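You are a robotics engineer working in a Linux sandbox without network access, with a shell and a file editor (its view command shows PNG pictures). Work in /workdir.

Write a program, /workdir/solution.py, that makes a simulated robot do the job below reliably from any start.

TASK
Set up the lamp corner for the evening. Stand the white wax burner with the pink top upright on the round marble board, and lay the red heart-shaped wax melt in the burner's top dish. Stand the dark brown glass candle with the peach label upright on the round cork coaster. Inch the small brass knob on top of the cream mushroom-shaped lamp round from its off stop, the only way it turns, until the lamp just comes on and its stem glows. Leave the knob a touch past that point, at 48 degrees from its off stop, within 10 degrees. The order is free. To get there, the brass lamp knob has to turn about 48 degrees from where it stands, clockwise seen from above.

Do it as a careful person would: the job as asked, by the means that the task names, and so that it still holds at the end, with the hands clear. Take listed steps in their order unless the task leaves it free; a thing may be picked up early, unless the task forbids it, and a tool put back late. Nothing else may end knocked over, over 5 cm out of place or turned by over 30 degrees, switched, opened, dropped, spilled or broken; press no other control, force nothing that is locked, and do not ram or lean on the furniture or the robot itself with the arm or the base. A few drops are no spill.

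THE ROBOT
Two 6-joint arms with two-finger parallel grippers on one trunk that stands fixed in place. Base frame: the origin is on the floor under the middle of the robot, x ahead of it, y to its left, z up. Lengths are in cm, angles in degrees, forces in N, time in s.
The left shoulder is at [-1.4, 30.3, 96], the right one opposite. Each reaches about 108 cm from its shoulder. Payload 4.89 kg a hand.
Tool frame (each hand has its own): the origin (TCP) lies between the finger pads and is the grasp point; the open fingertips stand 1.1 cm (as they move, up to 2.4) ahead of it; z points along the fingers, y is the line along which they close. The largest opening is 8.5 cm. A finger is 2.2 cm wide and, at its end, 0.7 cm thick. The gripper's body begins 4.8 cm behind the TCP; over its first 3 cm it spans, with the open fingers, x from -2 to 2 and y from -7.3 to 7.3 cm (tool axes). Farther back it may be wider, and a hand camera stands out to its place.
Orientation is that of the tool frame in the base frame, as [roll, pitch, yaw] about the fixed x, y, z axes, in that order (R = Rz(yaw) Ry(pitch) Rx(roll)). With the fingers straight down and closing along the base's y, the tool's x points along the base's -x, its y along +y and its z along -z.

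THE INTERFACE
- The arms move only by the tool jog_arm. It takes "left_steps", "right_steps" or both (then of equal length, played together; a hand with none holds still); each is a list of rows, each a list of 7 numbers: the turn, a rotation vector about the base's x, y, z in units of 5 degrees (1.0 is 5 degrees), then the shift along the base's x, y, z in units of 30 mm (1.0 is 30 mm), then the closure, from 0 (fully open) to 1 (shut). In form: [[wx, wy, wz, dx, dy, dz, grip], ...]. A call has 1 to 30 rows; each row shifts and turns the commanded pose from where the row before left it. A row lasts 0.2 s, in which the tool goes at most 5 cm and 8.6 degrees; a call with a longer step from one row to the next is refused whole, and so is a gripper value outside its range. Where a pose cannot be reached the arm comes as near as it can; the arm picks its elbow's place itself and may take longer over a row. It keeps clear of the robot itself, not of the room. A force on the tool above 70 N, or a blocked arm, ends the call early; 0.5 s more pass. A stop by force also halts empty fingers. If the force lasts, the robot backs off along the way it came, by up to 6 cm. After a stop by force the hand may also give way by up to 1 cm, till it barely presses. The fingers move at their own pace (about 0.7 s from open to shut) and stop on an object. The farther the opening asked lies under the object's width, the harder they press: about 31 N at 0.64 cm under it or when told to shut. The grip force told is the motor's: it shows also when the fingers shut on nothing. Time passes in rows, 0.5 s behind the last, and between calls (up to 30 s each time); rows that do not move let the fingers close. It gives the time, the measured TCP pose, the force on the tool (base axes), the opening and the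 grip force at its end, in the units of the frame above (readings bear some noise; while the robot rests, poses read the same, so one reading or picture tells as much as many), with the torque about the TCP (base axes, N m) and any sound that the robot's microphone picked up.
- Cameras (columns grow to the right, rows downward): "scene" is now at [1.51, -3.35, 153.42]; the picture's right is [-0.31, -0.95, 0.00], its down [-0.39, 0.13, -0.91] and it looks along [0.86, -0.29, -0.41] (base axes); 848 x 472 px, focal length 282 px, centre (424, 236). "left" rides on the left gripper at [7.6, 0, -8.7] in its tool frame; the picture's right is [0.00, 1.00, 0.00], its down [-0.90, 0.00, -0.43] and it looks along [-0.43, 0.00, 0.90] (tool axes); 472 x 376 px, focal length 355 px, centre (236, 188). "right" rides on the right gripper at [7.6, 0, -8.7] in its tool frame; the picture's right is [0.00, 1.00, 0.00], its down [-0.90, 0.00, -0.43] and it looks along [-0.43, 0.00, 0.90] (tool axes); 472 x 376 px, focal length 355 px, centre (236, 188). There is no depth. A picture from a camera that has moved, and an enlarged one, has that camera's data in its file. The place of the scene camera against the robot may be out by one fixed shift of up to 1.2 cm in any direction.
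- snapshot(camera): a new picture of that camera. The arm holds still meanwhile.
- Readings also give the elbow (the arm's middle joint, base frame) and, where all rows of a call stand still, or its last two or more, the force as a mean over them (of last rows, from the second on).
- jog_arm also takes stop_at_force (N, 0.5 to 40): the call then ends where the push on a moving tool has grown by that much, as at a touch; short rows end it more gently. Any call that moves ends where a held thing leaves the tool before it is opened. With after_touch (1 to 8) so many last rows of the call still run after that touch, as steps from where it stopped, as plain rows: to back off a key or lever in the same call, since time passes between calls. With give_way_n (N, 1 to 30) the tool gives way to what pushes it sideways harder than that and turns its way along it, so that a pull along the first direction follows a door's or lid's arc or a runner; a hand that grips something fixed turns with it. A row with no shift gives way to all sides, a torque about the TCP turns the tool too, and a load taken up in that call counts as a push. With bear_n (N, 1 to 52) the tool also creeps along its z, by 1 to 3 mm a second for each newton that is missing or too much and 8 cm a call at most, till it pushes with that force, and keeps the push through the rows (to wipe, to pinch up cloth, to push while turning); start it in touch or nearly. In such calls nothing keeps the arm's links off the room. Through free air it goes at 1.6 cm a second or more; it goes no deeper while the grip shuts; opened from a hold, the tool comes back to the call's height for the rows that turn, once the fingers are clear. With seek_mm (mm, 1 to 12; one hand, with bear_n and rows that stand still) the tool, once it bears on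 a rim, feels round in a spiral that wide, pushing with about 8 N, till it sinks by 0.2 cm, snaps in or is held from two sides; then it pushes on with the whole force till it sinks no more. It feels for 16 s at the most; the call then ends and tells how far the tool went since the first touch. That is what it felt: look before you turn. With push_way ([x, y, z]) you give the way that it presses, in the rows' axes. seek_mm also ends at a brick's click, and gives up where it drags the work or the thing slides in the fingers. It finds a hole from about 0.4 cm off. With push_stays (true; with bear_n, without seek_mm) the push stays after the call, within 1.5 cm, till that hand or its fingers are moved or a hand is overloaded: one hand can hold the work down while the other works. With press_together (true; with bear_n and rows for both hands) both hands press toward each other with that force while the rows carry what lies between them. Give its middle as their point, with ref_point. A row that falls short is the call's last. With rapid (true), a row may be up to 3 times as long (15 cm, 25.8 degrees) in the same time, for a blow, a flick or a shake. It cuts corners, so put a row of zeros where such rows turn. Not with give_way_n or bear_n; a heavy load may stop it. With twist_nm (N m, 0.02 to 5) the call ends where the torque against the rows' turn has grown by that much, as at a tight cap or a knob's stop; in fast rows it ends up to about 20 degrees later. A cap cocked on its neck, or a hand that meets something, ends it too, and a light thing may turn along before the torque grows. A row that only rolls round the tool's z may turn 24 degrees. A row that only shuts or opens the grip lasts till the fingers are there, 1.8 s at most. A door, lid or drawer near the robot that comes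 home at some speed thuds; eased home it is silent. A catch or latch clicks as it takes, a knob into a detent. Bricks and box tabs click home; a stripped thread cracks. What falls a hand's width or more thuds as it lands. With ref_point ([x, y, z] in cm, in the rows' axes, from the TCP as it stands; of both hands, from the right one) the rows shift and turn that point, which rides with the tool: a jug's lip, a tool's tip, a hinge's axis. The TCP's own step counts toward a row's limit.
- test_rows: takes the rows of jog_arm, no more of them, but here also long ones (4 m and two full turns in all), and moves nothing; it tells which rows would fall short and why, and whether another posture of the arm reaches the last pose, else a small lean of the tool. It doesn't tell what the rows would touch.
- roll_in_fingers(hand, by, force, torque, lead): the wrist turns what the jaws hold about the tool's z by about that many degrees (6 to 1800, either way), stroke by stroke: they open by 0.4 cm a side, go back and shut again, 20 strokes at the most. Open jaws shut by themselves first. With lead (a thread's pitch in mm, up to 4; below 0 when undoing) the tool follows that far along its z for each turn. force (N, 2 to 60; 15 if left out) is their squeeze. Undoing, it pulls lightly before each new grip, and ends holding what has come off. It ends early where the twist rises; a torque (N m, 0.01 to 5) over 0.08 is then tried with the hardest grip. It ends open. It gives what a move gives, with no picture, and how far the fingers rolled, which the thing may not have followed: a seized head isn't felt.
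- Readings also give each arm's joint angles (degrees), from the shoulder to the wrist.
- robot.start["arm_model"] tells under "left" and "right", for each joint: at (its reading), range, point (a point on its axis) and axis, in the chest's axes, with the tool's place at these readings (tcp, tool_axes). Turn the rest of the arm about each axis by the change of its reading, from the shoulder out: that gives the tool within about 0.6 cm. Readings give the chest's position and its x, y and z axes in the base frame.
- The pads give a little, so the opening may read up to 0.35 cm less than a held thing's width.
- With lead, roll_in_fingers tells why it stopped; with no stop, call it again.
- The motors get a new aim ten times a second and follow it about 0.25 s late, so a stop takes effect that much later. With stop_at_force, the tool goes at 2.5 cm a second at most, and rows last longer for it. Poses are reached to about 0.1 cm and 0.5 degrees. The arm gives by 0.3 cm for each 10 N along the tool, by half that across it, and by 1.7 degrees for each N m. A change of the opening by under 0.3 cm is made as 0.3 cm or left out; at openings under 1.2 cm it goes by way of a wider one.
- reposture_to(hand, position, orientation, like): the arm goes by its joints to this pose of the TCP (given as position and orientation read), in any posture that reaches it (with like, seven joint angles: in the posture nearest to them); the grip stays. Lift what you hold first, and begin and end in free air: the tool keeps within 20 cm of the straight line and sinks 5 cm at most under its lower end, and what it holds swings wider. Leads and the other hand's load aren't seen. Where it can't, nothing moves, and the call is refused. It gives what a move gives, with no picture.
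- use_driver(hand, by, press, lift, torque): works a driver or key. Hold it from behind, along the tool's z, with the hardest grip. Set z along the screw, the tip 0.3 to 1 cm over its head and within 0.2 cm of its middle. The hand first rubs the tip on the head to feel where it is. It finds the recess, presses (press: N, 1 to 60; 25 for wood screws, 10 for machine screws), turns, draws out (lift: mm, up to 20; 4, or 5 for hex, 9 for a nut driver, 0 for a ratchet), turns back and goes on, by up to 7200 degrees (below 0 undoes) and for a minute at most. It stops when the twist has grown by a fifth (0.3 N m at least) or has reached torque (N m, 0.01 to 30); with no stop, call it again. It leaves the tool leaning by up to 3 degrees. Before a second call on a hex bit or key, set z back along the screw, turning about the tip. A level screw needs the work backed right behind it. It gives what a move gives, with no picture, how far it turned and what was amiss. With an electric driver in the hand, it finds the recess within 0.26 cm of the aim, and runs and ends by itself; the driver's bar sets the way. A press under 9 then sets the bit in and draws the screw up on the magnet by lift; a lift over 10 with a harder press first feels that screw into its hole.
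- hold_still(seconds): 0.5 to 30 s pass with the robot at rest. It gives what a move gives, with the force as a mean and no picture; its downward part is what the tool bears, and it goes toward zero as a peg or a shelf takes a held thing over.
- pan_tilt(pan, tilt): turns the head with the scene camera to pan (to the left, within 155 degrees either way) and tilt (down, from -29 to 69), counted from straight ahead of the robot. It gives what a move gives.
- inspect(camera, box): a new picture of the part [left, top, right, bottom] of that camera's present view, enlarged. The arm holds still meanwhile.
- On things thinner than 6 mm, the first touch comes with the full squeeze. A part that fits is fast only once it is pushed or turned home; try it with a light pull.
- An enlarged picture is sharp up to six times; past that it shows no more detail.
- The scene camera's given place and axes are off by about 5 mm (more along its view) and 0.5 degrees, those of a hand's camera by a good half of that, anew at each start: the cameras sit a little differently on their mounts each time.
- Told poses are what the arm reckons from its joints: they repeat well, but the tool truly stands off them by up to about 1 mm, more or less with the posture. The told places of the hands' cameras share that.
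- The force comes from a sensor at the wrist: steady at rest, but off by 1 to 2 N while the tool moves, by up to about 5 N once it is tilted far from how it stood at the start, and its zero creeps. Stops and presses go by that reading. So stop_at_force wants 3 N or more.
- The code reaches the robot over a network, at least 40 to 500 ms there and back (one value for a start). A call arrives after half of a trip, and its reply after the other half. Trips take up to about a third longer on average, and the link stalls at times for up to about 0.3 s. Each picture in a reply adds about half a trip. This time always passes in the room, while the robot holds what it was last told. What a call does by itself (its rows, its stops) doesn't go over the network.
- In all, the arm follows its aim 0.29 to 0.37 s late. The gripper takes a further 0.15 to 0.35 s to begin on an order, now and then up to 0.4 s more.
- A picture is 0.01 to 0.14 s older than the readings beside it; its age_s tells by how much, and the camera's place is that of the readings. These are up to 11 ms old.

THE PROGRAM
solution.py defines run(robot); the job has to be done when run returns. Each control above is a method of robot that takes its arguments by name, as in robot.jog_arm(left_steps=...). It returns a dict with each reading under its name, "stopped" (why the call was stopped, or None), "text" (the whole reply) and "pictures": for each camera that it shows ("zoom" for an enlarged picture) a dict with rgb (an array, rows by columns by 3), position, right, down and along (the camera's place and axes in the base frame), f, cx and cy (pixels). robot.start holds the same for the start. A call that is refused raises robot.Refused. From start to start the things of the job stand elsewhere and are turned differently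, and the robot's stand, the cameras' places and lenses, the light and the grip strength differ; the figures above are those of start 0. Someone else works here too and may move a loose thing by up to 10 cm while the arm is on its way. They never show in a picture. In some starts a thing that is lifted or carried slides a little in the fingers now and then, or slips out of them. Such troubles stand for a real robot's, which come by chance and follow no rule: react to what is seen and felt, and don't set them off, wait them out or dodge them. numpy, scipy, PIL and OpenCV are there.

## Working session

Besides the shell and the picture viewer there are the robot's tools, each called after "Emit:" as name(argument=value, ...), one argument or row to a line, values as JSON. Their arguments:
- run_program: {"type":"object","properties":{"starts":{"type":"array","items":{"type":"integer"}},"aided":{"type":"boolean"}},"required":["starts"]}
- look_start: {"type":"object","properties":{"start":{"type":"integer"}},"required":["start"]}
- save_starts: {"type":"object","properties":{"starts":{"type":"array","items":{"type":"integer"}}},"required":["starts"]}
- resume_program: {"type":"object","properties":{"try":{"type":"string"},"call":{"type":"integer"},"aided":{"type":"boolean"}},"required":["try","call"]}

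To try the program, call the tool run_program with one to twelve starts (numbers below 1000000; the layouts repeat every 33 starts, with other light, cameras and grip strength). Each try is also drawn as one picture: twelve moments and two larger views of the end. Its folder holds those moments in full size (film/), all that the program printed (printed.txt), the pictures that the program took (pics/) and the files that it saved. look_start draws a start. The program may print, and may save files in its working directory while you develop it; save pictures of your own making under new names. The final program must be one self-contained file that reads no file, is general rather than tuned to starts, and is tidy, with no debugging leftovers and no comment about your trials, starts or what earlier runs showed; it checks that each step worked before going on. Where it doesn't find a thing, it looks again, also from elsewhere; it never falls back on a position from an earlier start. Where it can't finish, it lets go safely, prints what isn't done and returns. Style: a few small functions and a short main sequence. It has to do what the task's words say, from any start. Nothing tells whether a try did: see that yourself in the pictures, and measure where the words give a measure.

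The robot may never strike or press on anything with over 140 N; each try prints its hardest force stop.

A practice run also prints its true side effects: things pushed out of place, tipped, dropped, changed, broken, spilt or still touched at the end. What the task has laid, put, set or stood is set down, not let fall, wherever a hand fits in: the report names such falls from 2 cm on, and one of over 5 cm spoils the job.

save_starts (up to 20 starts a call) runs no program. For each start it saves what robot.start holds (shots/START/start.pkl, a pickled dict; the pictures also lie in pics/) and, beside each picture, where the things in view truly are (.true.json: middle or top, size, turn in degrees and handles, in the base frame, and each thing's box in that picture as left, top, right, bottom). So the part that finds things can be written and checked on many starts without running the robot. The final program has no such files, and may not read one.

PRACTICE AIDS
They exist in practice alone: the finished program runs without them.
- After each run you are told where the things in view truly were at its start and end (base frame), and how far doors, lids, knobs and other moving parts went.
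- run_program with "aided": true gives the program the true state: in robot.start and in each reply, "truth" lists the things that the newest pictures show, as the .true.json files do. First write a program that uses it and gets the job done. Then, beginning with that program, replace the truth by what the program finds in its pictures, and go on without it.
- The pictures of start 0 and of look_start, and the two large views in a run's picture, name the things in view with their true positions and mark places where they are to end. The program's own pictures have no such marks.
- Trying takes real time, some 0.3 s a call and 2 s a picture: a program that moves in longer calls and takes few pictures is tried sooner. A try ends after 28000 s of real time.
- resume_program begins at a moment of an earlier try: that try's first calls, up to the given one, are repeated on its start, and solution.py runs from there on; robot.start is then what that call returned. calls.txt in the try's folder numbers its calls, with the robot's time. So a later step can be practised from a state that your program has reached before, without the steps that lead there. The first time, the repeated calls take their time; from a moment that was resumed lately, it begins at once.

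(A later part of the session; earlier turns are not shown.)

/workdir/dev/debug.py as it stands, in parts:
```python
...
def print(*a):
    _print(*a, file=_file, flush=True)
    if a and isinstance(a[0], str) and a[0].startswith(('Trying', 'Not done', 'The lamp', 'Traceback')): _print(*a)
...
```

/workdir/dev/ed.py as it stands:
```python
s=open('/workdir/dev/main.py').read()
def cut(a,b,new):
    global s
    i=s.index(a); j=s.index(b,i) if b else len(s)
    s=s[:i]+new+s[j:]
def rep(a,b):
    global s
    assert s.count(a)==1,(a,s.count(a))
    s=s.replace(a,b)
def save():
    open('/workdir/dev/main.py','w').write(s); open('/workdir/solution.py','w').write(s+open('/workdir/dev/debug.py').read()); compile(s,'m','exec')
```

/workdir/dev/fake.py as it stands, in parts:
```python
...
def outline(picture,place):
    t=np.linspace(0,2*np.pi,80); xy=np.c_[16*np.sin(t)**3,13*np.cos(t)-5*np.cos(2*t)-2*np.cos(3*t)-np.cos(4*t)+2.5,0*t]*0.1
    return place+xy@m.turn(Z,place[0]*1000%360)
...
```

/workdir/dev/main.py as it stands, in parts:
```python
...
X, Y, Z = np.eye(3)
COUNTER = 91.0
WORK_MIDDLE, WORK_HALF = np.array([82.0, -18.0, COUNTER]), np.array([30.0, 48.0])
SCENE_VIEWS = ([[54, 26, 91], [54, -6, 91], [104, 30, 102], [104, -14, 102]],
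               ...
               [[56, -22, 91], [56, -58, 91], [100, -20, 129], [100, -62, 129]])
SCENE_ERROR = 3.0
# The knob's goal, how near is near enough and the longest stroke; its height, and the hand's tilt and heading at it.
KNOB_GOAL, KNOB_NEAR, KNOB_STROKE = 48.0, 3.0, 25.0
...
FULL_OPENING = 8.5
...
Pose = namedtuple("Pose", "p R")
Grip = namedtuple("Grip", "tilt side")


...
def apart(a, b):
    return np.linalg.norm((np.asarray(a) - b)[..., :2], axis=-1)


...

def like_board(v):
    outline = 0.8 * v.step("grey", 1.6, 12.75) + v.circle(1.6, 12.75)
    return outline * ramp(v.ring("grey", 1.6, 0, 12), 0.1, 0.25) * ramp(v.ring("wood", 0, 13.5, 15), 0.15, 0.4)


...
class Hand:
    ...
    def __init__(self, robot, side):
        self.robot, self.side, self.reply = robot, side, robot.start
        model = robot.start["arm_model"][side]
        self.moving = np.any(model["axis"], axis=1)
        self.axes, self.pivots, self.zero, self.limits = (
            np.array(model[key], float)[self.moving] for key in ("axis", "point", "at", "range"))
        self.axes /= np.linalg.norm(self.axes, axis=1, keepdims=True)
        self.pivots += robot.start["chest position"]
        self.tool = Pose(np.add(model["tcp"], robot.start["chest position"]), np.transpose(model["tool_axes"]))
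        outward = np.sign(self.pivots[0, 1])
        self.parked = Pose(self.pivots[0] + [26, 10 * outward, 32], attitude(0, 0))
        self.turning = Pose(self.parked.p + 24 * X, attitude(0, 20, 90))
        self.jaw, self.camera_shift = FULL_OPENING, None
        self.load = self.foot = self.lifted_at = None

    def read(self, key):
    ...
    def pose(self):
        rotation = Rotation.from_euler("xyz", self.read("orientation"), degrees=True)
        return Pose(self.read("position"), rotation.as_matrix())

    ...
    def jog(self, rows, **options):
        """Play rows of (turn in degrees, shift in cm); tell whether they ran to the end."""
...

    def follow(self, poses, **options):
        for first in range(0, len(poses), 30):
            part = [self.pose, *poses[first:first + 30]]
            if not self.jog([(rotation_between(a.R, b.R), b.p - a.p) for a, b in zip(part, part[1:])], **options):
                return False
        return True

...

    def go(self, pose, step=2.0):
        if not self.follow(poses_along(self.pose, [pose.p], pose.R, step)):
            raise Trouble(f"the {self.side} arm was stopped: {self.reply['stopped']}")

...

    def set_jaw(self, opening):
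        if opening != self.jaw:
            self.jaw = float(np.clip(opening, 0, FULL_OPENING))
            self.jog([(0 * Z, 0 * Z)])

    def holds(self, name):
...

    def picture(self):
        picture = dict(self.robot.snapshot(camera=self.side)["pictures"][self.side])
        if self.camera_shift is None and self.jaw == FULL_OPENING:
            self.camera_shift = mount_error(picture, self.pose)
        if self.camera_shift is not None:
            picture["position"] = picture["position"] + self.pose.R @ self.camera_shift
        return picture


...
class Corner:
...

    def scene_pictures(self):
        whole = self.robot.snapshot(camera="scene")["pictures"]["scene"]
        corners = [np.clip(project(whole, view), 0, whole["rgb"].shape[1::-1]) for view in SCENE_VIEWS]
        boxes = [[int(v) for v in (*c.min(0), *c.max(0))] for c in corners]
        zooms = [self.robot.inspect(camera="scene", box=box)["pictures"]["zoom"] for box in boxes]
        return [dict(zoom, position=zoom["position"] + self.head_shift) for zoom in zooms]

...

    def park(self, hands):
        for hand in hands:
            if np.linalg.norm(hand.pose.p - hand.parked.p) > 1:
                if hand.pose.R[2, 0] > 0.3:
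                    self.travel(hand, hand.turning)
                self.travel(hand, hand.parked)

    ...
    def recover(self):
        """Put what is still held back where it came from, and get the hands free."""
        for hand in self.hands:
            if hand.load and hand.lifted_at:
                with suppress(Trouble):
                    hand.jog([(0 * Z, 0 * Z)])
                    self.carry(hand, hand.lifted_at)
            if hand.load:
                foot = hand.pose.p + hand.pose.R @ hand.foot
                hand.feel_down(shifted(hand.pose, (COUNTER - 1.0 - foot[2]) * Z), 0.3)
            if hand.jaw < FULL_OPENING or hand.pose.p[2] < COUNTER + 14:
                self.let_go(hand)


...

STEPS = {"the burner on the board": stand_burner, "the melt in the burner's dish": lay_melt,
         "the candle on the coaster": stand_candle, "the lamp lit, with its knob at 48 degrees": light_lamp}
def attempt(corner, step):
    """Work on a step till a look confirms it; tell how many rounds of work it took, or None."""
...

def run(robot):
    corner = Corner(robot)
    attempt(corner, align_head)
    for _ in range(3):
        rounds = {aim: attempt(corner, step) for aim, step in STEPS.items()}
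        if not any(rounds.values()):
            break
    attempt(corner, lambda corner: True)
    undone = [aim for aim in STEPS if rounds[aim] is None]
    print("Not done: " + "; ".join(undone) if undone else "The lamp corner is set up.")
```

```bash
cd /workdir/dev && python3 - <<'E'
from ed import *
rep('''COUNTER = 91.0
WORK_MIDDLE''','''# The counter's height, the stretch of it that is searched, and the corners of three enlarged head views of that.
COUNTER = 91.0
WORK_MIDDLE''')
rep('''SCENE_ERROR = 3.0
''','''# How far off a place may be that only the head camera has seen.
SCENE_ERROR = 3.0
''')
rep('''Grip = namedtuple("Grip", "tilt side")
''','''Grip = namedtuple("Grip", "tilt side")  # the fingers' lean, and which wall of the burner's dish they take
''')
rep('''def like_board(v):''','''# Likenesses: maps of how well each place of a top view fits the thing's colours and outline.

def like_board(v):''')
rep('''    def follow(self, poses, **options):
''','''    def follow(self, poses, **options):
        """Go through the poses, a row each; tell whether the last one was reached."""
''')
rep('''    def go(self, pose, step=2.0):
''','''    def go(self, pose, step=2.0):
        """Go straight to the pose, by that many cm a row."""
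''')
rep('''    def picture(self):
''','''    def picture(self):
        """A picture from the hand's camera, with the camera's place corrected."""
''')
rep('''    def scene_pictures(self):
''','''    def scene_pictures(self):
        """Enlarged views of the counter from the head, with the camera's place corrected."""
''')
rep('''    def park(self, hands):
''','''    def park(self, hands):
        """Bring the hands back beside the robot, fingers down, out of the head's view and each other's way."""
''')
rep('''        self.load = self.foot = self.lifted_at = None
''','''        # What is held, its foot in the tool frame, and the pose in which it was lifted.
        self.load = self.foot = self.lifted_at = None
''')
rep('''    def set_jaw(self, opening):
        if opening != self.jaw:
            self.jaw = float(np.clip(opening, 0, FULL_OPENING))
            self.jog([(0 * Z, 0 * Z)])
''','''    def rest(self):
        """One still row: the fingers go to their opening, and the readings are renewed."""
        self.jog([(0 * Z, 0 * Z)])

    def set_jaw(self, opening):
        if opening != self.jaw:
            self.jaw = float(np.clip(opening, 0, FULL_OPENING))
            self.rest()
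''')
rep('''                    hand.jog([(0 * Z, 0 * Z)])
''','''                    hand.rest()
''')
rep('''def run(robot):
    corner''','''def run(robot):
    """Do the steps, and go over them again till one whole pass finds nothing left to do."""
    corner''')
rep('''    attempt(corner, lambda corner: True)
''','''    attempt(corner, clear_hands)
''')
rep('''STEPS = {''','''def clear_hands(corner):
    """Tell whether both hands are empty and parked."""
    return all(hand.load is None and apart(hand.pose.p, hand.parked.p) < 2 for hand in corner.hands)


STEPS = {''')
save()
E
awk 'length>120 {print FILENAME":"FNR": "length": "$0}' main.py; sed -n 1,48p main.py; sed -n '/^# -* the steps/,$p' main.py
```

```text
"""Set up the lamp corner: burner on the board, melt in the burner, candle on the coaster, lamp on.

Lengths are in cm and angles in degrees, in the base frame. A thing's place is the middle of its foot.
"""
from collections import namedtuple
from contextlib import suppress
from itertools import product

import cv2
import numpy as np
from scipy.ndimage import map_coordinates
from scipy.spatial.transform import Rotation

X, Y, Z = np.eye(3)
# The counter's height, the stretch of it that is searched, and the corners of three enlarged head views of that.
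COUNTER = 91.0
WORK_MIDDLE, WORK_HALF = np.array([82.0, -18.0, COUNTER]), np.array([30.0, 48.0])
SCENE_VIEWS = ([[54, 26, 91], [54, -6, 91], [104, 30, 102], [104, -14, 102]],
               [[54, 0, 91], [54, -32, 91], [104, -4, 102], [104, -45, 102]],
               [[56, -22, 91], [56, -58, 91], [100, -20, 129], [100, -62, 129]])
# How far off a place may be that only the head camera has seen.
SCENE_ERROR = 3.0
# The knob's goal, how near is near enough and the longest stroke; its height, and the hand's tilt and heading at it.
KNOB_GOAL, KNOB_NEAR, KNOB_STROKE = 48.0, 3.0, 25.0
KNOB_TOP, KNOB_TILT, KNOB_HEADING = 32.0, 70.0, 22.0

# Outer shapes as upright cylinders (radius, bottom, top), and tops to stand on (radius, height).
SHAPES = {"board": [(12.8, 0, 1.6)], "pot": [(7.2, 0, 9.6)], "coaster": [(4.6, 0, 0.6)],
          "burner": [(4.3, 0, 10.5)], "candle": [(3.2, 0, 7.2)], "melt": [(1.7, 0, 1.2)], "mug": [(6.0, 0, 8.5)],
          "lamp": [(4.0, 0, 22), (15.5, 21, 26), (12, 26, 29), (7, 29, 32)]}
TOPS = {"burner": (3.0, 8.4), "board": (12.8, 1.6), "coaster": (4.6, 0.6)}
STANDS_ON = {"melt": ("burner", "board", "coaster"), "burner": ("board", "coaster"),
             "candle": ("board", "coaster"), "pot": ("board",)}
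# Opening on the way in, and the least and most that it reads with the thing held.
JAWS = {"burner": (2.3, 0.25, 1.0), "melt": (5.2, 1.0, 3.5), "candle": (8.5, 6.0, 6.8), "lamp": (8.5, 5.2, 6.1)}
FULL_OPENING = 8.5
# Heights over the grip: where the fingertips clear the thing, of the lift, and of the arrival over the new spot.
HEIGHTS = {"burner": (3.5, 3.5, 1.9), "melt": (3.5, 2.8, 3.8), "candle": (6.0, 2.8, 2.2)}
# How far a thing can slide down in the fingers and still be held.
SLIDE = {"burner": 2.0, "melt": 1.4, "candle": 2.3}
# How far the joints keep off their limits in a pose that is planned ahead, and on a move.
PLAN_SPARE, MOVE_SPARE = np.array([10, 10, 22, 10, 10, 5]), np.array([5, 5, 8, 5, 5, 1.5])
# The balls that stand for the arm are generous, so a grip in a tight place may overlap a neighbour by this much.
LEAST_GAP = -1.0
# Outline of a black finger pad of the open gripper, in the tool frame.
PAD = np.array([[1.1, 4.85, -2.72], [1.1, 4.33, -2.72], [1.1, 4.34, 0.62], [1.1, 4.1, 0.62],
                [-0.85, 4.25, 1.0], [-1.07, 4.25, 0.72], [-1.07, 4.25, -1.5]])

# ---------------------------------------------------------------- the steps

def align_head(corner):
    """Correct the scene camera's told place by the pot, as a hand camera sees it."""
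    rough = corner.at.get("pot")
    if rough is not None and "board" in corner.at:
        corner.look_at("pot")
        ray, error = rough + 9.2 * Z - corner.overview[0]["position"], corner.at["pot"] - rough
        if np.linalg.norm(error) > 8:
            raise Trouble("the pot has been moved")
        corner.head_shift = error - ray * (error @ ray) / (ray @ ray)
        corner.at.clear()
    return True


def spot_on_board(corner):
    """The most central place on the board that leaves a gap to the pot."""
    offsets = np.mgrid[-7:7.1:0.25, -7:7.1:0.25, 0:1].reshape(3, -1).T
    places = corner.top_of("board") + offsets[np.argsort(abs(offsets).max(1) + 0.1 * apart(offsets, 0 * Z))]
    return places[np.argmax(apart(places, corner.at["pot"]) > 13.6)] if "pot" in corner.at else places[0]


def put(corner, name, support, spot_on, tolerance):
    """Bring the thing onto its support; tell whether it stood there already."""
    corner.look_at(support)
    picture = corner.look_at(name)
    place, top = corner.at[name], corner.top_of(support)
    if abs(place[2] - top[2]) < 0.1 and apart(place, top) < tolerance:
        return True
    outline = melt_outline(picture, place) if name == "melt" else None
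    hand, grip, heading_from, heading_to = corner.plan(name, support, spot_on(corner), outline)
    corner.pick_up(hand, name, heading_from, grip)
    corner.set_down(hand, support, spot_on, heading_to, grip)
    return False


def stand_burner(corner):
    return put(corner, "burner", "board", spot_on_board, 7.5)


def lay_melt(corner):
    return put(corner, "melt", "burner", lambda corner: corner.top_of("burner"), 2.2)


def stand_candle(corner):
    return put(corner, "candle", "coaster", lambda corner: corner.top_of("coaster"), 1.2)


def knob_pose(hand, lamp, back=0.0, up=0.0, swing=0.0):
    """The hand at the knob from the side, camera on top; or behind, above or swung round from there."""
    R = attitude(hand.bearing(lamp) + KNOB_HEADING + swing, KNOB_TILT, 180)
    return Pose(lamp + (KNOB_TOP + 0.15 + up) * Z - back * R[:, 2], R)


def face_lamp(corner, hand):
    """Bring the hand before the knob, searching along the wall for the lamp if need be."""
    corner.travel(hand, hand.turning)
    for y in (-45, -20, 5):
        if "lamp" not in corner.at:
            corner.travel(hand, knob_pose(hand, np.array([100, y, COUNTER]), back=30, up=4))
            corner.glance(hand)
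    if "lamp" not in corner.at:
        raise Trouble("the lamp is nowhere to be seen")
    corner.travel(hand, knob_pose(hand, corner.at["lamp"], back=22, up=6))
    corner.glance(hand, "lamp")


def knob_angle(corner, hand):
    """Look at the knob from close by; tell how far it stands from its off stop."""
    hand.go(knob_pose(hand, corner.at["lamp"], back=6, up=3.5), 3.0)
    bearing = pointer_bearing(corner.glance(hand, "lamp"), corner.at["lamp"])
    if corner.off_bearing is None:
        corner.off_bearing = bearing
    return (bearing - corner.off_bearing + 180) % 360 - 180


def inch_knob(hand, lamp, by):
    """One stroke: take the knob by its sides and swing the hand slowly round the knob's axis."""
    hand.go(knob_pose(hand, lamp, up=2.2, swing=by / 2))
    if hand.feel_down(knob_pose(hand, lamp, swing=by / 2)) < 0.4:
        hand.set_jaw(0)
        if hand.holds("lamp"):
            rows = int(abs(by) / 2) + 1
            hand.jog([(-by / rows * Z, 0 * Z)] * rows, twist_nm=0.8)
        hand.set_jaw(FULL_OPENING)
    hand.go(shifted(hand.pose, 2.2 * Z), 1.0)


def light_lamp(corner):
    """Inch the knob to its goal; tell whether it stood there already, with the stem glowing."""
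    hand, lamp = corner.hands[0], corner.at.get("lamp")
    if abs(KNOB_GOAL - corner.knob) < KNOB_NEAR and lamp is not None and stem_glows(corner.overview[-1], lamp):
        return True
    face_lamp(corner, hand)
    for _ in range(6):
        corner.knob = knob_angle(corner, hand)
        if abs(KNOB_GOAL - corner.knob) < KNOB_NEAR:
            break
        inch_knob(hand, corner.at["lamp"], np.clip(KNOB_GOAL - corner.knob, -KNOB_STROKE, KNOB_STROKE))
    hand.go(knob_pose(hand, corner.at["lamp"], back=22, up=6), 3.0)
    return False


def clear_hands(corner):
    """Tell whether both hands are empty and parked."""
    return all(hand.load is None and apart(hand.pose.p, hand.parked.p) < 2 for hand in corner.hands)


STEPS = {"the burner on the board": stand_burner, "the melt in the burner's dish": lay_melt,
         "the candle on the coaster": stand_candle, "the lamp lit, with its knob at 48 degrees": light_lamp}


def attempt(corner, step):
    """Work on a step till a look confirms it; tell how many rounds of work it took, or None."""
    for rounds in range(6):
        try:
            corner.recover()
            corner.survey()
            if step(corner):
                return rounds
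        except (Trouble, corner.robot.Refused) as trouble:
            print(f"Trying again: {trouble}")
    return None


def run(robot):
    """Do the steps, and go over them again till one whole pass finds nothing left to do."""
    corner = Corner(robot)
    attempt(corner, align_head)
    for _ in range(3):
        rounds = {aim: attempt(corner, step) for aim, step in STEPS.items()}
        if not any(rounds.values()):
            break
    attempt(corner, clear_hands)
    undone = [aim for aim in STEPS if rounds[aim] is None]
    print("Not done: " + "; ".join(undone) if undone else "The lamp corner is set up.")
```

```bash
cd /workdir && cat dev/main.py dev/debug.py > solution.py && python3 -c "
import random; random.seed(21)
print([random.randrange(1000,30000)*33+lay for lay in (0,4,9,14,18,10,12,16)])"
```

```text
[211365, 484972, 778875, 485048, 719649, 337138, 551079, 944872]
```

Emit:
run_program(
  starts=[211365,484972,778875,485048,719649,337138,551079,944872],
)

```text
start 211365: the program ran to its end; ended at 407 s after 212 calls; force stops 0; side effects: none; picture: runs/017_start211365/film.png
truly, at the start (base frame, cm): wax burner middle [73.8, -19.4, 96.3], turned 86.0 degrees; marble board top [73.2, -42.5, 92.6], turned -180.0 degrees; wax melt middle [59.0, -22.4, 91.6], turned -69.0 degrees; wax burner dish top [73.8, -19.4, 99.4], turned 86.0 degrees; jar candle middle [64.3, -14.8, 94.6], turned 93.0 degrees; cork coaster middle [96.3, 8.8, 91.3], turned -1.0 degrees; brass lamp knob middle [99.3, -42.2, 122.2], turned to 0.0 degrees (shut 0.0, open 90.0)
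truly, at the end (base frame, cm): wax burner middle [69.5, -38.2, 97.9], turned 75.0 degrees; marble board top [73.2, -42.5, 92.6], turned -180.0 degrees; wax melt middle [69.4, -38.2, 101.6], turned -86.0 degrees; wax burner dish top [69.5, -38.2, 101.0], turned 75.0 degrees; jar candle middle [96.3, 8.8, 95.2], turned 126.0 degrees; cork coaster middle [96.3, 8.8, 91.3], turned -1.0 degrees; brass lamp knob middle [99.3, -42.2, 122.2], turned to 47.0 degrees (shut 0.0, open 90.0)
truly, parts that move: brass lamp knob turns from 0 (shut) to 90 (open) degrees: 0 at the start, 0 to 47 on the way, 47 at the end; speaker play button slides from 0 (shut) to 3 (open) mm: -0 at the start, -0 to -0 on the way, -0 at the end; volume up button slides from 0 (shut) to 3 (open) mm: -0 at the start, -0 to -0 on the way, -0 at the end; pod lid turns from 0 (shut) to 95 (open) degrees: -0 at the start, -0 to -0 on the way, -0 at the end; volume down button slides from 0 (shut) to 3 (open) mm: -0 at the start, -0 to -0 on the way, -0 at the end; left socket switch turns from -10 (shut) to 10 (open) degrees: 10 at the start, 10 to 10 on the way, 10 at the end
Trying again: the candle has been moved
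The lamp corner is set up.

start 484972: the program ran to its end; ended at 408 s after 212 calls; force stops 0; side effects: none; picture: runs/017_start484972/film.png
truly, at the start (base frame, cm): wax burner middle [97.0, 0.4, 96.3], turned 167.0 degrees; marble board top [78.2, -37.5, 92.6], turned 180.0 degrees; wax melt middle [87.9, -17.9, 91.6], turned 75.0 degrees; wax burner dish top [97.0, 0.4, 99.4], turned 167.0 degrees; jar candle middle [71.8, 14.3, 94.6], turned -21.0 degrees; cork coaster middle [80.7, -5.9, 91.3], turned 141.0 degrees
truly, at the end (base frame, cm): wax burner middle [74.4, -33.1, 97.9], turned 156.0 degrees; marble board top [78.2, -37.5, 92.6], turned 180.0 degrees; wax melt middle [74.6, -33.3, 101.6], turned 80.0 degrees; wax burner dish top [74.4, -33.1, 101.0], turned 156.0 degrees; jar candle middle [80.9, -5.9, 95.2], turned -36.0 degrees; cork coaster middle [80.7, -5.9, 91.3], turned 141.0 degrees; brass lamp knob middle [104.3, -37.2, 122.2], turned to 49.2 degrees (shut 0.0, open 90.0)
truly, parts that move: brass lamp knob turns from 0 (shut) to 90 (open) degrees: 0 at the start, 0 to 49.2 on the way, 49.2 at the end; speaker play button slides from 0 (shut) to 3 (open) mm: -0 at the start, -0 to -0 on the way, -0 at the end; volume down button slides from 0 (shut) to 3 (open) mm: -0 at the start, -0 to -0 on the way, -0 at the end; pod lid turns from 0 (shut) to 95 (open) degrees: -0 at the start, -0 to -0 on the way, -0 at the end; long coffee button slides from 0 (shut) to 3 (open) mm: -0 at the start, -0 to -0 on the way, -0 at the end; volume up button slides from 0 (shut) to 3 (open) mm: -0 at the start, -0 to -0 on the way, -0 at the end; coffee maker power button slides from 0 (shut) to 3 (open) mm: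 -0 at the start, -0 to -0 on the way, -0 at the end; espresso button slides from 0 (shut) to 3 (open) mm: -0 at the start, -0 to -0 on the way, -0 at the end
Trying again: the burner slipped out of the fingers
The lamp corner is set up.

start 778875: the program ran to its end; ended at 377 s after 194 calls; force stops 0; side effects: none; picture: runs/017_start778875/film.png
truly, at the start (base frame, cm): wax burner middle [74.7, -11.8, 96.3], turned -157.0 degrees; marble board top [78.2, -42.5, 92.6], turned 180.0 degrees; wax melt middle [74.2, -2.1, 91.6], turned -22.0 degrees; wax burner dish top [74.7, -11.8, 99.4], turned -157.0 degrees; jar candle middle [65.1, 3.8, 94.6], turned 17.0 degrees; cork coaster middle [97.2, 4.2, 91.3], turned -39.0 degrees
truly, at the end (base frame, cm): wax burner middle [74.3, -38.3, 97.9], turned -177.0 degrees; marble board top [78.2, -42.5, 92.6], turned 180.0 degrees; wax melt middle [74.0, -38.6, 101.6], turned -35.0 degrees; wax burner dish top [74.3, -38.3, 101.0], turned -177.0 degrees; jar candle middle [97.4, 4.2, 95.2], turned 27.0 degrees; cork coaster middle [97.2, 4.2, 91.3], turned -39.0 degrees; brass lamp knob middle [104.3, -42.2, 122.2], turned to 46.7 degrees (shut 0.0, open 90.0)
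truly, parts that move: brass lamp knob turns from 0 (shut) to 90 (open) degrees: 0 at the start, 0 to 46.7 on the way, 46.7 at the end; speaker play button slides from 0 (shut) to 3 (open) mm: -0 at the start, -0 to -0 on the way, -0 at the end; volume down button slides from 0 (shut) to 3 (open) mm: -0 at the start, -0 to -0 on the way, -0 at the end; volume up button slides from 0 (shut) to 3 (open) mm: -0 at the start, -0 to -0 on the way, -0 at the end; pod lid turns from 0 (shut) to 95 (open) degrees: -0 at the start, -0 to -0 on the way, -0 at the end
The lamp corner is set up.

start 485048: the program ran to its end; ended at 318 s after 189 calls; force stops 0; side effects: none; picture: runs/017_start485048/film.png
truly, at the start (base frame, cm): wax burner middle [82.1, -12.5, 96.3], turned 49.0 degrees; marble board top [73.2, -37.5, 92.6], turned -180.0 degrees; wax melt middle [70.2, -4.4, 91.6], turned -178.0 degrees; wax burner dish top [82.1, -12.5, 99.4], turned 49.0 degrees; jar candle middle [62.0, 5.3, 94.6], turned -146.0 degrees; cork coaster middle [79.1, 14.8, 91.3], turned 128.0 degrees; brass lamp knob middle [99.3, -37.2, 122.2], turned to 0.0 degrees (shut 0.0, open 90.0)
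truly, at the end (base frame, cm): wax burner middle [69.3, -33.2, 97.9], turned 38.0 degrees; marble board top [73.2, -37.5, 92.6], turned -180.0 degrees; wax melt middle [69.5, -32.9, 101.6], turned 159.0 degrees; wax burner dish top [69.3, -33.2, 101.0], turned 38.0 degrees; jar candle middle [79.2, 14.8, 95.2], turned -134.0 degrees; cork coaster middle [79.1, 14.8, 91.3], turned 128.0 degrees; brass lamp knob middle [99.3, -37.2, 122.2], turned to 47.6 degrees (shut 0.0, open 90.0)
truly, parts that move: brass lamp knob turns from 0 (shut) to 90 (open) degrees: 0 at the start, 0 to 47.6 on the way, 47.6 at the end; speaker play button slides from 0 (shut) to 3 (open) mm: -0 at the start, -0 to -0 on the way, -0 at the end; volume down button slides from 0 (shut) to 3 (open) mm: -0 at the start, -0 to -0 on the way, -0 at the end; pod lid turns from 0 (shut) to 95 (open) degrees: -0 at the start, -0 to -0 on the way, -0 at the end; top baking drawer slides from 0 (shut) to 390 (open) mm: 0 at the start, 0 to 0 on the way, 0 at the end; volume up button slides from 0 (shut) to 3 (open) mm: -0 at the start, -0 to -0 on the way, -0 at the end
The lamp corner is set up.

start 719649: the program ran to its end; ended at 415 s after 195 calls; force stops 0; side effects: none; picture: runs/017_start719649/film.png
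truly, at the start (base frame, cm): wax burner middle [61.2, -1.9, 96.3], turned -106.0 degrees; marble board top [73.2, -42.5, 92.6], turned 180.0 degrees; wax melt middle [61.8, -23.6, 91.6], turned -177.0 degrees; wax burner dish top [61.2, -1.9, 99.4], turned -106.0 degrees; jar candle middle [71.8, 11.6, 94.6], turned -102.0 degrees; cork coaster middle [93.0, -19.3, 91.3], turned 86.0 degrees; brass lamp knob middle [99.3, -42.2, 122.2], turned to 0.0 degrees (shut 0.0, open 90.0)
truly, at the end (base frame, cm): wax burner middle [69.3, -38.2, 97.9], turned -141.0 degrees; marble board top [73.2, -42.5, 92.6], turned 180.0 degrees; wax melt middle [69.6, -38.1, 101.6], turned 177.0 degrees; wax burner dish top [69.3, -38.2, 101.0], turned -141.0 degrees; jar candle middle [93.0, -19.4, 95.2], turned -145.0 degrees; cork coaster middle [93.0, -19.3, 91.3], turned 86.0 degrees; brass lamp knob middle [99.3, -42.2, 122.2], turned to 46.0 degrees (shut 0.0, open 90.0)
truly, parts that move: brass lamp knob turns from 0 (shut) to 90 (open) degrees: 0 at the start, 0 to 46.9 on the way, 46 at the end; speaker play button slides from 0 (shut) to 3 (open) mm: -0 at the start, -0 to -0 on the way, -0 at the end; volume up button slides from 0 (shut) to 3 (open) mm: -0 at the start, -0 to -0 on the way, -0 at the end; pod lid turns from 0 (shut) to 95 (open) degrees: -0 at the start, -0 to -0 on the way, -0 at the end; top baking drawer slides from 0 (shut) to 390 (open) mm: 0 at the start, 0 to 0 on the way, 0 at the end; left socket switch turns from -10 (shut) to 10 (open) degrees: 10 at the start, 10 to 10 on the way, 10 at the end
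The lamp corner is set up.

start 337138: the program ran to its end; ended at 298 s after 189 calls; force stops 0; side effects: none; picture: runs/017_start337138/film.png
truly, at the start (base frame, cm): wax burner middle [75.1, -18.6, 96.3], turned 22.0 degrees; marble board top [73.2, -47.5, 92.6], turned -180.0 degrees; wax melt middle [65.5, -27.0, 91.6], turned -153.0 degrees; wax burner dish top [75.1, -18.6, 99.4], turned 22.0 degrees; jar candle middle [64.6, -7.5, 94.6], turned 74.0 degrees; cork coaster middle [87.9, -16.0, 91.3], turned 162.0 degrees; brass lamp knob middle [99.3, -47.2, 122.2], turned to 0.0 degrees (shut 0.0, open 90.0)
truly, at the end (base frame, cm): wax burner middle [69.4, -43.0, 97.9], turned 0.0 degrees; marble board top [73.2, -47.5, 92.6], turned -180.0 degrees; wax melt middle [69.3, -42.8, 101.6], turned -168.0 degrees; wax burner dish top [69.4, -43.0, 101.0], turned 0.0 degrees; jar candle middle [87.9, -15.9, 95.2], turned 61.0 degrees; cork coaster middle [87.9, -16.0, 91.3], turned 162.0 degrees; brass lamp knob middle [99.3, -47.2, 122.2], turned to 46.2 degrees (shut 0.0, open 90.0)
truly, parts that move: brass lamp knob turns from 0 (shut) to 90 (open) degrees: 0 at the start, 0 to 46.2 on the way, 46.2 at the end; speaker play button slides from 0 (shut) to 3 (open) mm: -0 at the start, -0 to -0 on the way, -0 at the end; volume up button slides from 0 (shut) to 3 (open) mm: -0 at the start, -0 to -0 on the way, -0 at the end
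The lamp corner is set up.

start 551079: the program ran to its end; ended at 344 s after 190 calls; force stops 0; side effects: none; picture: runs/017_start551079/film.png
truly, at the start (base frame, cm): wax burner middle [87.1, -17.6, 96.3], turned -146.0 degrees; marble board top [73.2, -42.5, 92.6], turned 180.0 degrees; wax melt middle [69.2, -24.6, 91.6], turned -160.0 degrees; wax burner dish top [87.1, -17.6, 99.4], turned -146.0 degrees; jar candle middle [61.3, 4.3, 94.6], turned -50.0 degrees; cork coaster middle [88.0, -0.4, 91.3], turned -75.0 degrees; brass lamp knob middle [99.3, -42.2, 122.2], turned to 0.0 degrees (shut 0.0, open 90.0)
truly, at the end (base frame, cm): wax burner middle [69.6, -38.3, 97.9], turned -157.0 degrees; marble board top [73.2, -42.5, 92.6], turned 180.0 degrees; wax melt middle [69.4, -38.0, 101.6], turned -128.0 degrees; wax burner dish top [69.6, -38.3, 101.0], turned -157.0 degrees; jar candle middle [88.0, -0.3, 95.2], turned -62.0 degrees; cork coaster middle [88.0, -0.4, 91.3], turned -75.0 degrees; brass lamp knob middle [99.3, -42.2, 122.2], turned to 48.3 degrees (shut 0.0, open 90.0)
truly, parts that move: brass lamp knob turns from 0 (shut) to 90 (open) degrees: 0 at the start, 0 to 48.3 on the way, 48.3 at the end; speaker play button slides from 0 (shut) to 3 (open) mm: -0 at the start, -0 to -0 on the way, -0 at the end; volume up button slides from 0 (shut) to 3 (open) mm: -0 at the start, -0 to -0 on the way, -0 at the end; pod lid turns from 0 (shut) to 95 (open) degrees: -0 at the start, -0 to -0 on the way, -0 at the end; volume down button slides from 0 (shut) to 3 (open) mm: -0 at the start, -0 to -0 on the way, -0 at the end; left socket switch turns from -10 (shut) to 10 (open) degrees: 10 at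 the start, 10 to 10 on the way, 10 at the end
The lamp corner is set up.

start 944872: the program ran to its end; ended at 317 s after 187 calls; force stops 0; side effects: none; picture: runs/017_start944872/film.png
truly, at the start (base frame, cm): wax burner middle [61.4, -15.4, 96.3], turned 174.0 degrees; marble board top [73.2, -37.5, 92.6], turned -180.0 degrees; wax melt middle [84.1, -16.8, 91.6], turned -98.0 degrees; wax burner dish top [61.4, -15.4, 99.4], turned 174.0 degrees; jar candle middle [69.8, 14.1, 94.6], turned -20.0 degrees; cork coaster middle [64.0, 0.0, 91.3], turned 30.0 degrees; brass lamp knob middle [99.3, -37.2, 122.2], turned to 0.0 degrees (shut 0.0, open 90.0)
truly, at the end (base frame, cm): wax burner middle [69.6, -33.3, 97.9], turned 156.0 degrees; marble board top [73.2, -37.5, 92.6], turned -180.0 degrees; wax melt middle [69.2, -32.9, 101.6], turned -140.0 degrees; wax burner dish top [69.6, -33.3, 101.0], turned 156.0 degrees; jar candle middle [64.0, 0.0, 95.2], turned -32.0 degrees; cork coaster middle [64.0, 0.0, 91.3], turned 30.0 degrees; brass lamp knob middle [99.3, -37.2, 122.2], turned to 47.1 degrees (shut 0.0, open 90.0)
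truly, parts that move: brass lamp knob turns from 0 (shut) to 90 (open) degrees: 0 at the start, 0 to 47.1 on the way, 47.1 at the end; speaker play button slides from 0 (shut) to 3 (open) mm: -0 at the start, -0 to -0 on the way, -0 at the end; volume down button slides from 0 (shut) to 3 (open) mm: -0 at the start, -0 to -0 on the way, -0 at the end; pod lid turns from 0 (shut) to 95 (open) degrees: -0 at the start, -0 to -0 on the way, -0 at the end; top baking drawer slides from 0 (shut) to 390 (open) mm: 0 at the start, 0 to 0 on the way, 0 at the end; volume up button slides from 0 (shut) to 3 (open) mm: -0 at the start, -0 to -0 on the way, -0 at the end
The lamp corner is set up.
```

```bash
cd /workdir && cp dev/main.py solution.py && grep -n -i -E "open\(|pickle|truth|debug|start[0-9]|trial" solution.py; python3 -c "
import random; random.seed(77)
print([random.randrange(1000,30000)*33+lay for lay in range(20,33)])"
```

```text
[897125, 306294, 385429, 246368, 293064, 241849, 922475, 157437, 349102, 547994, 636303, 694087, 290168]
```

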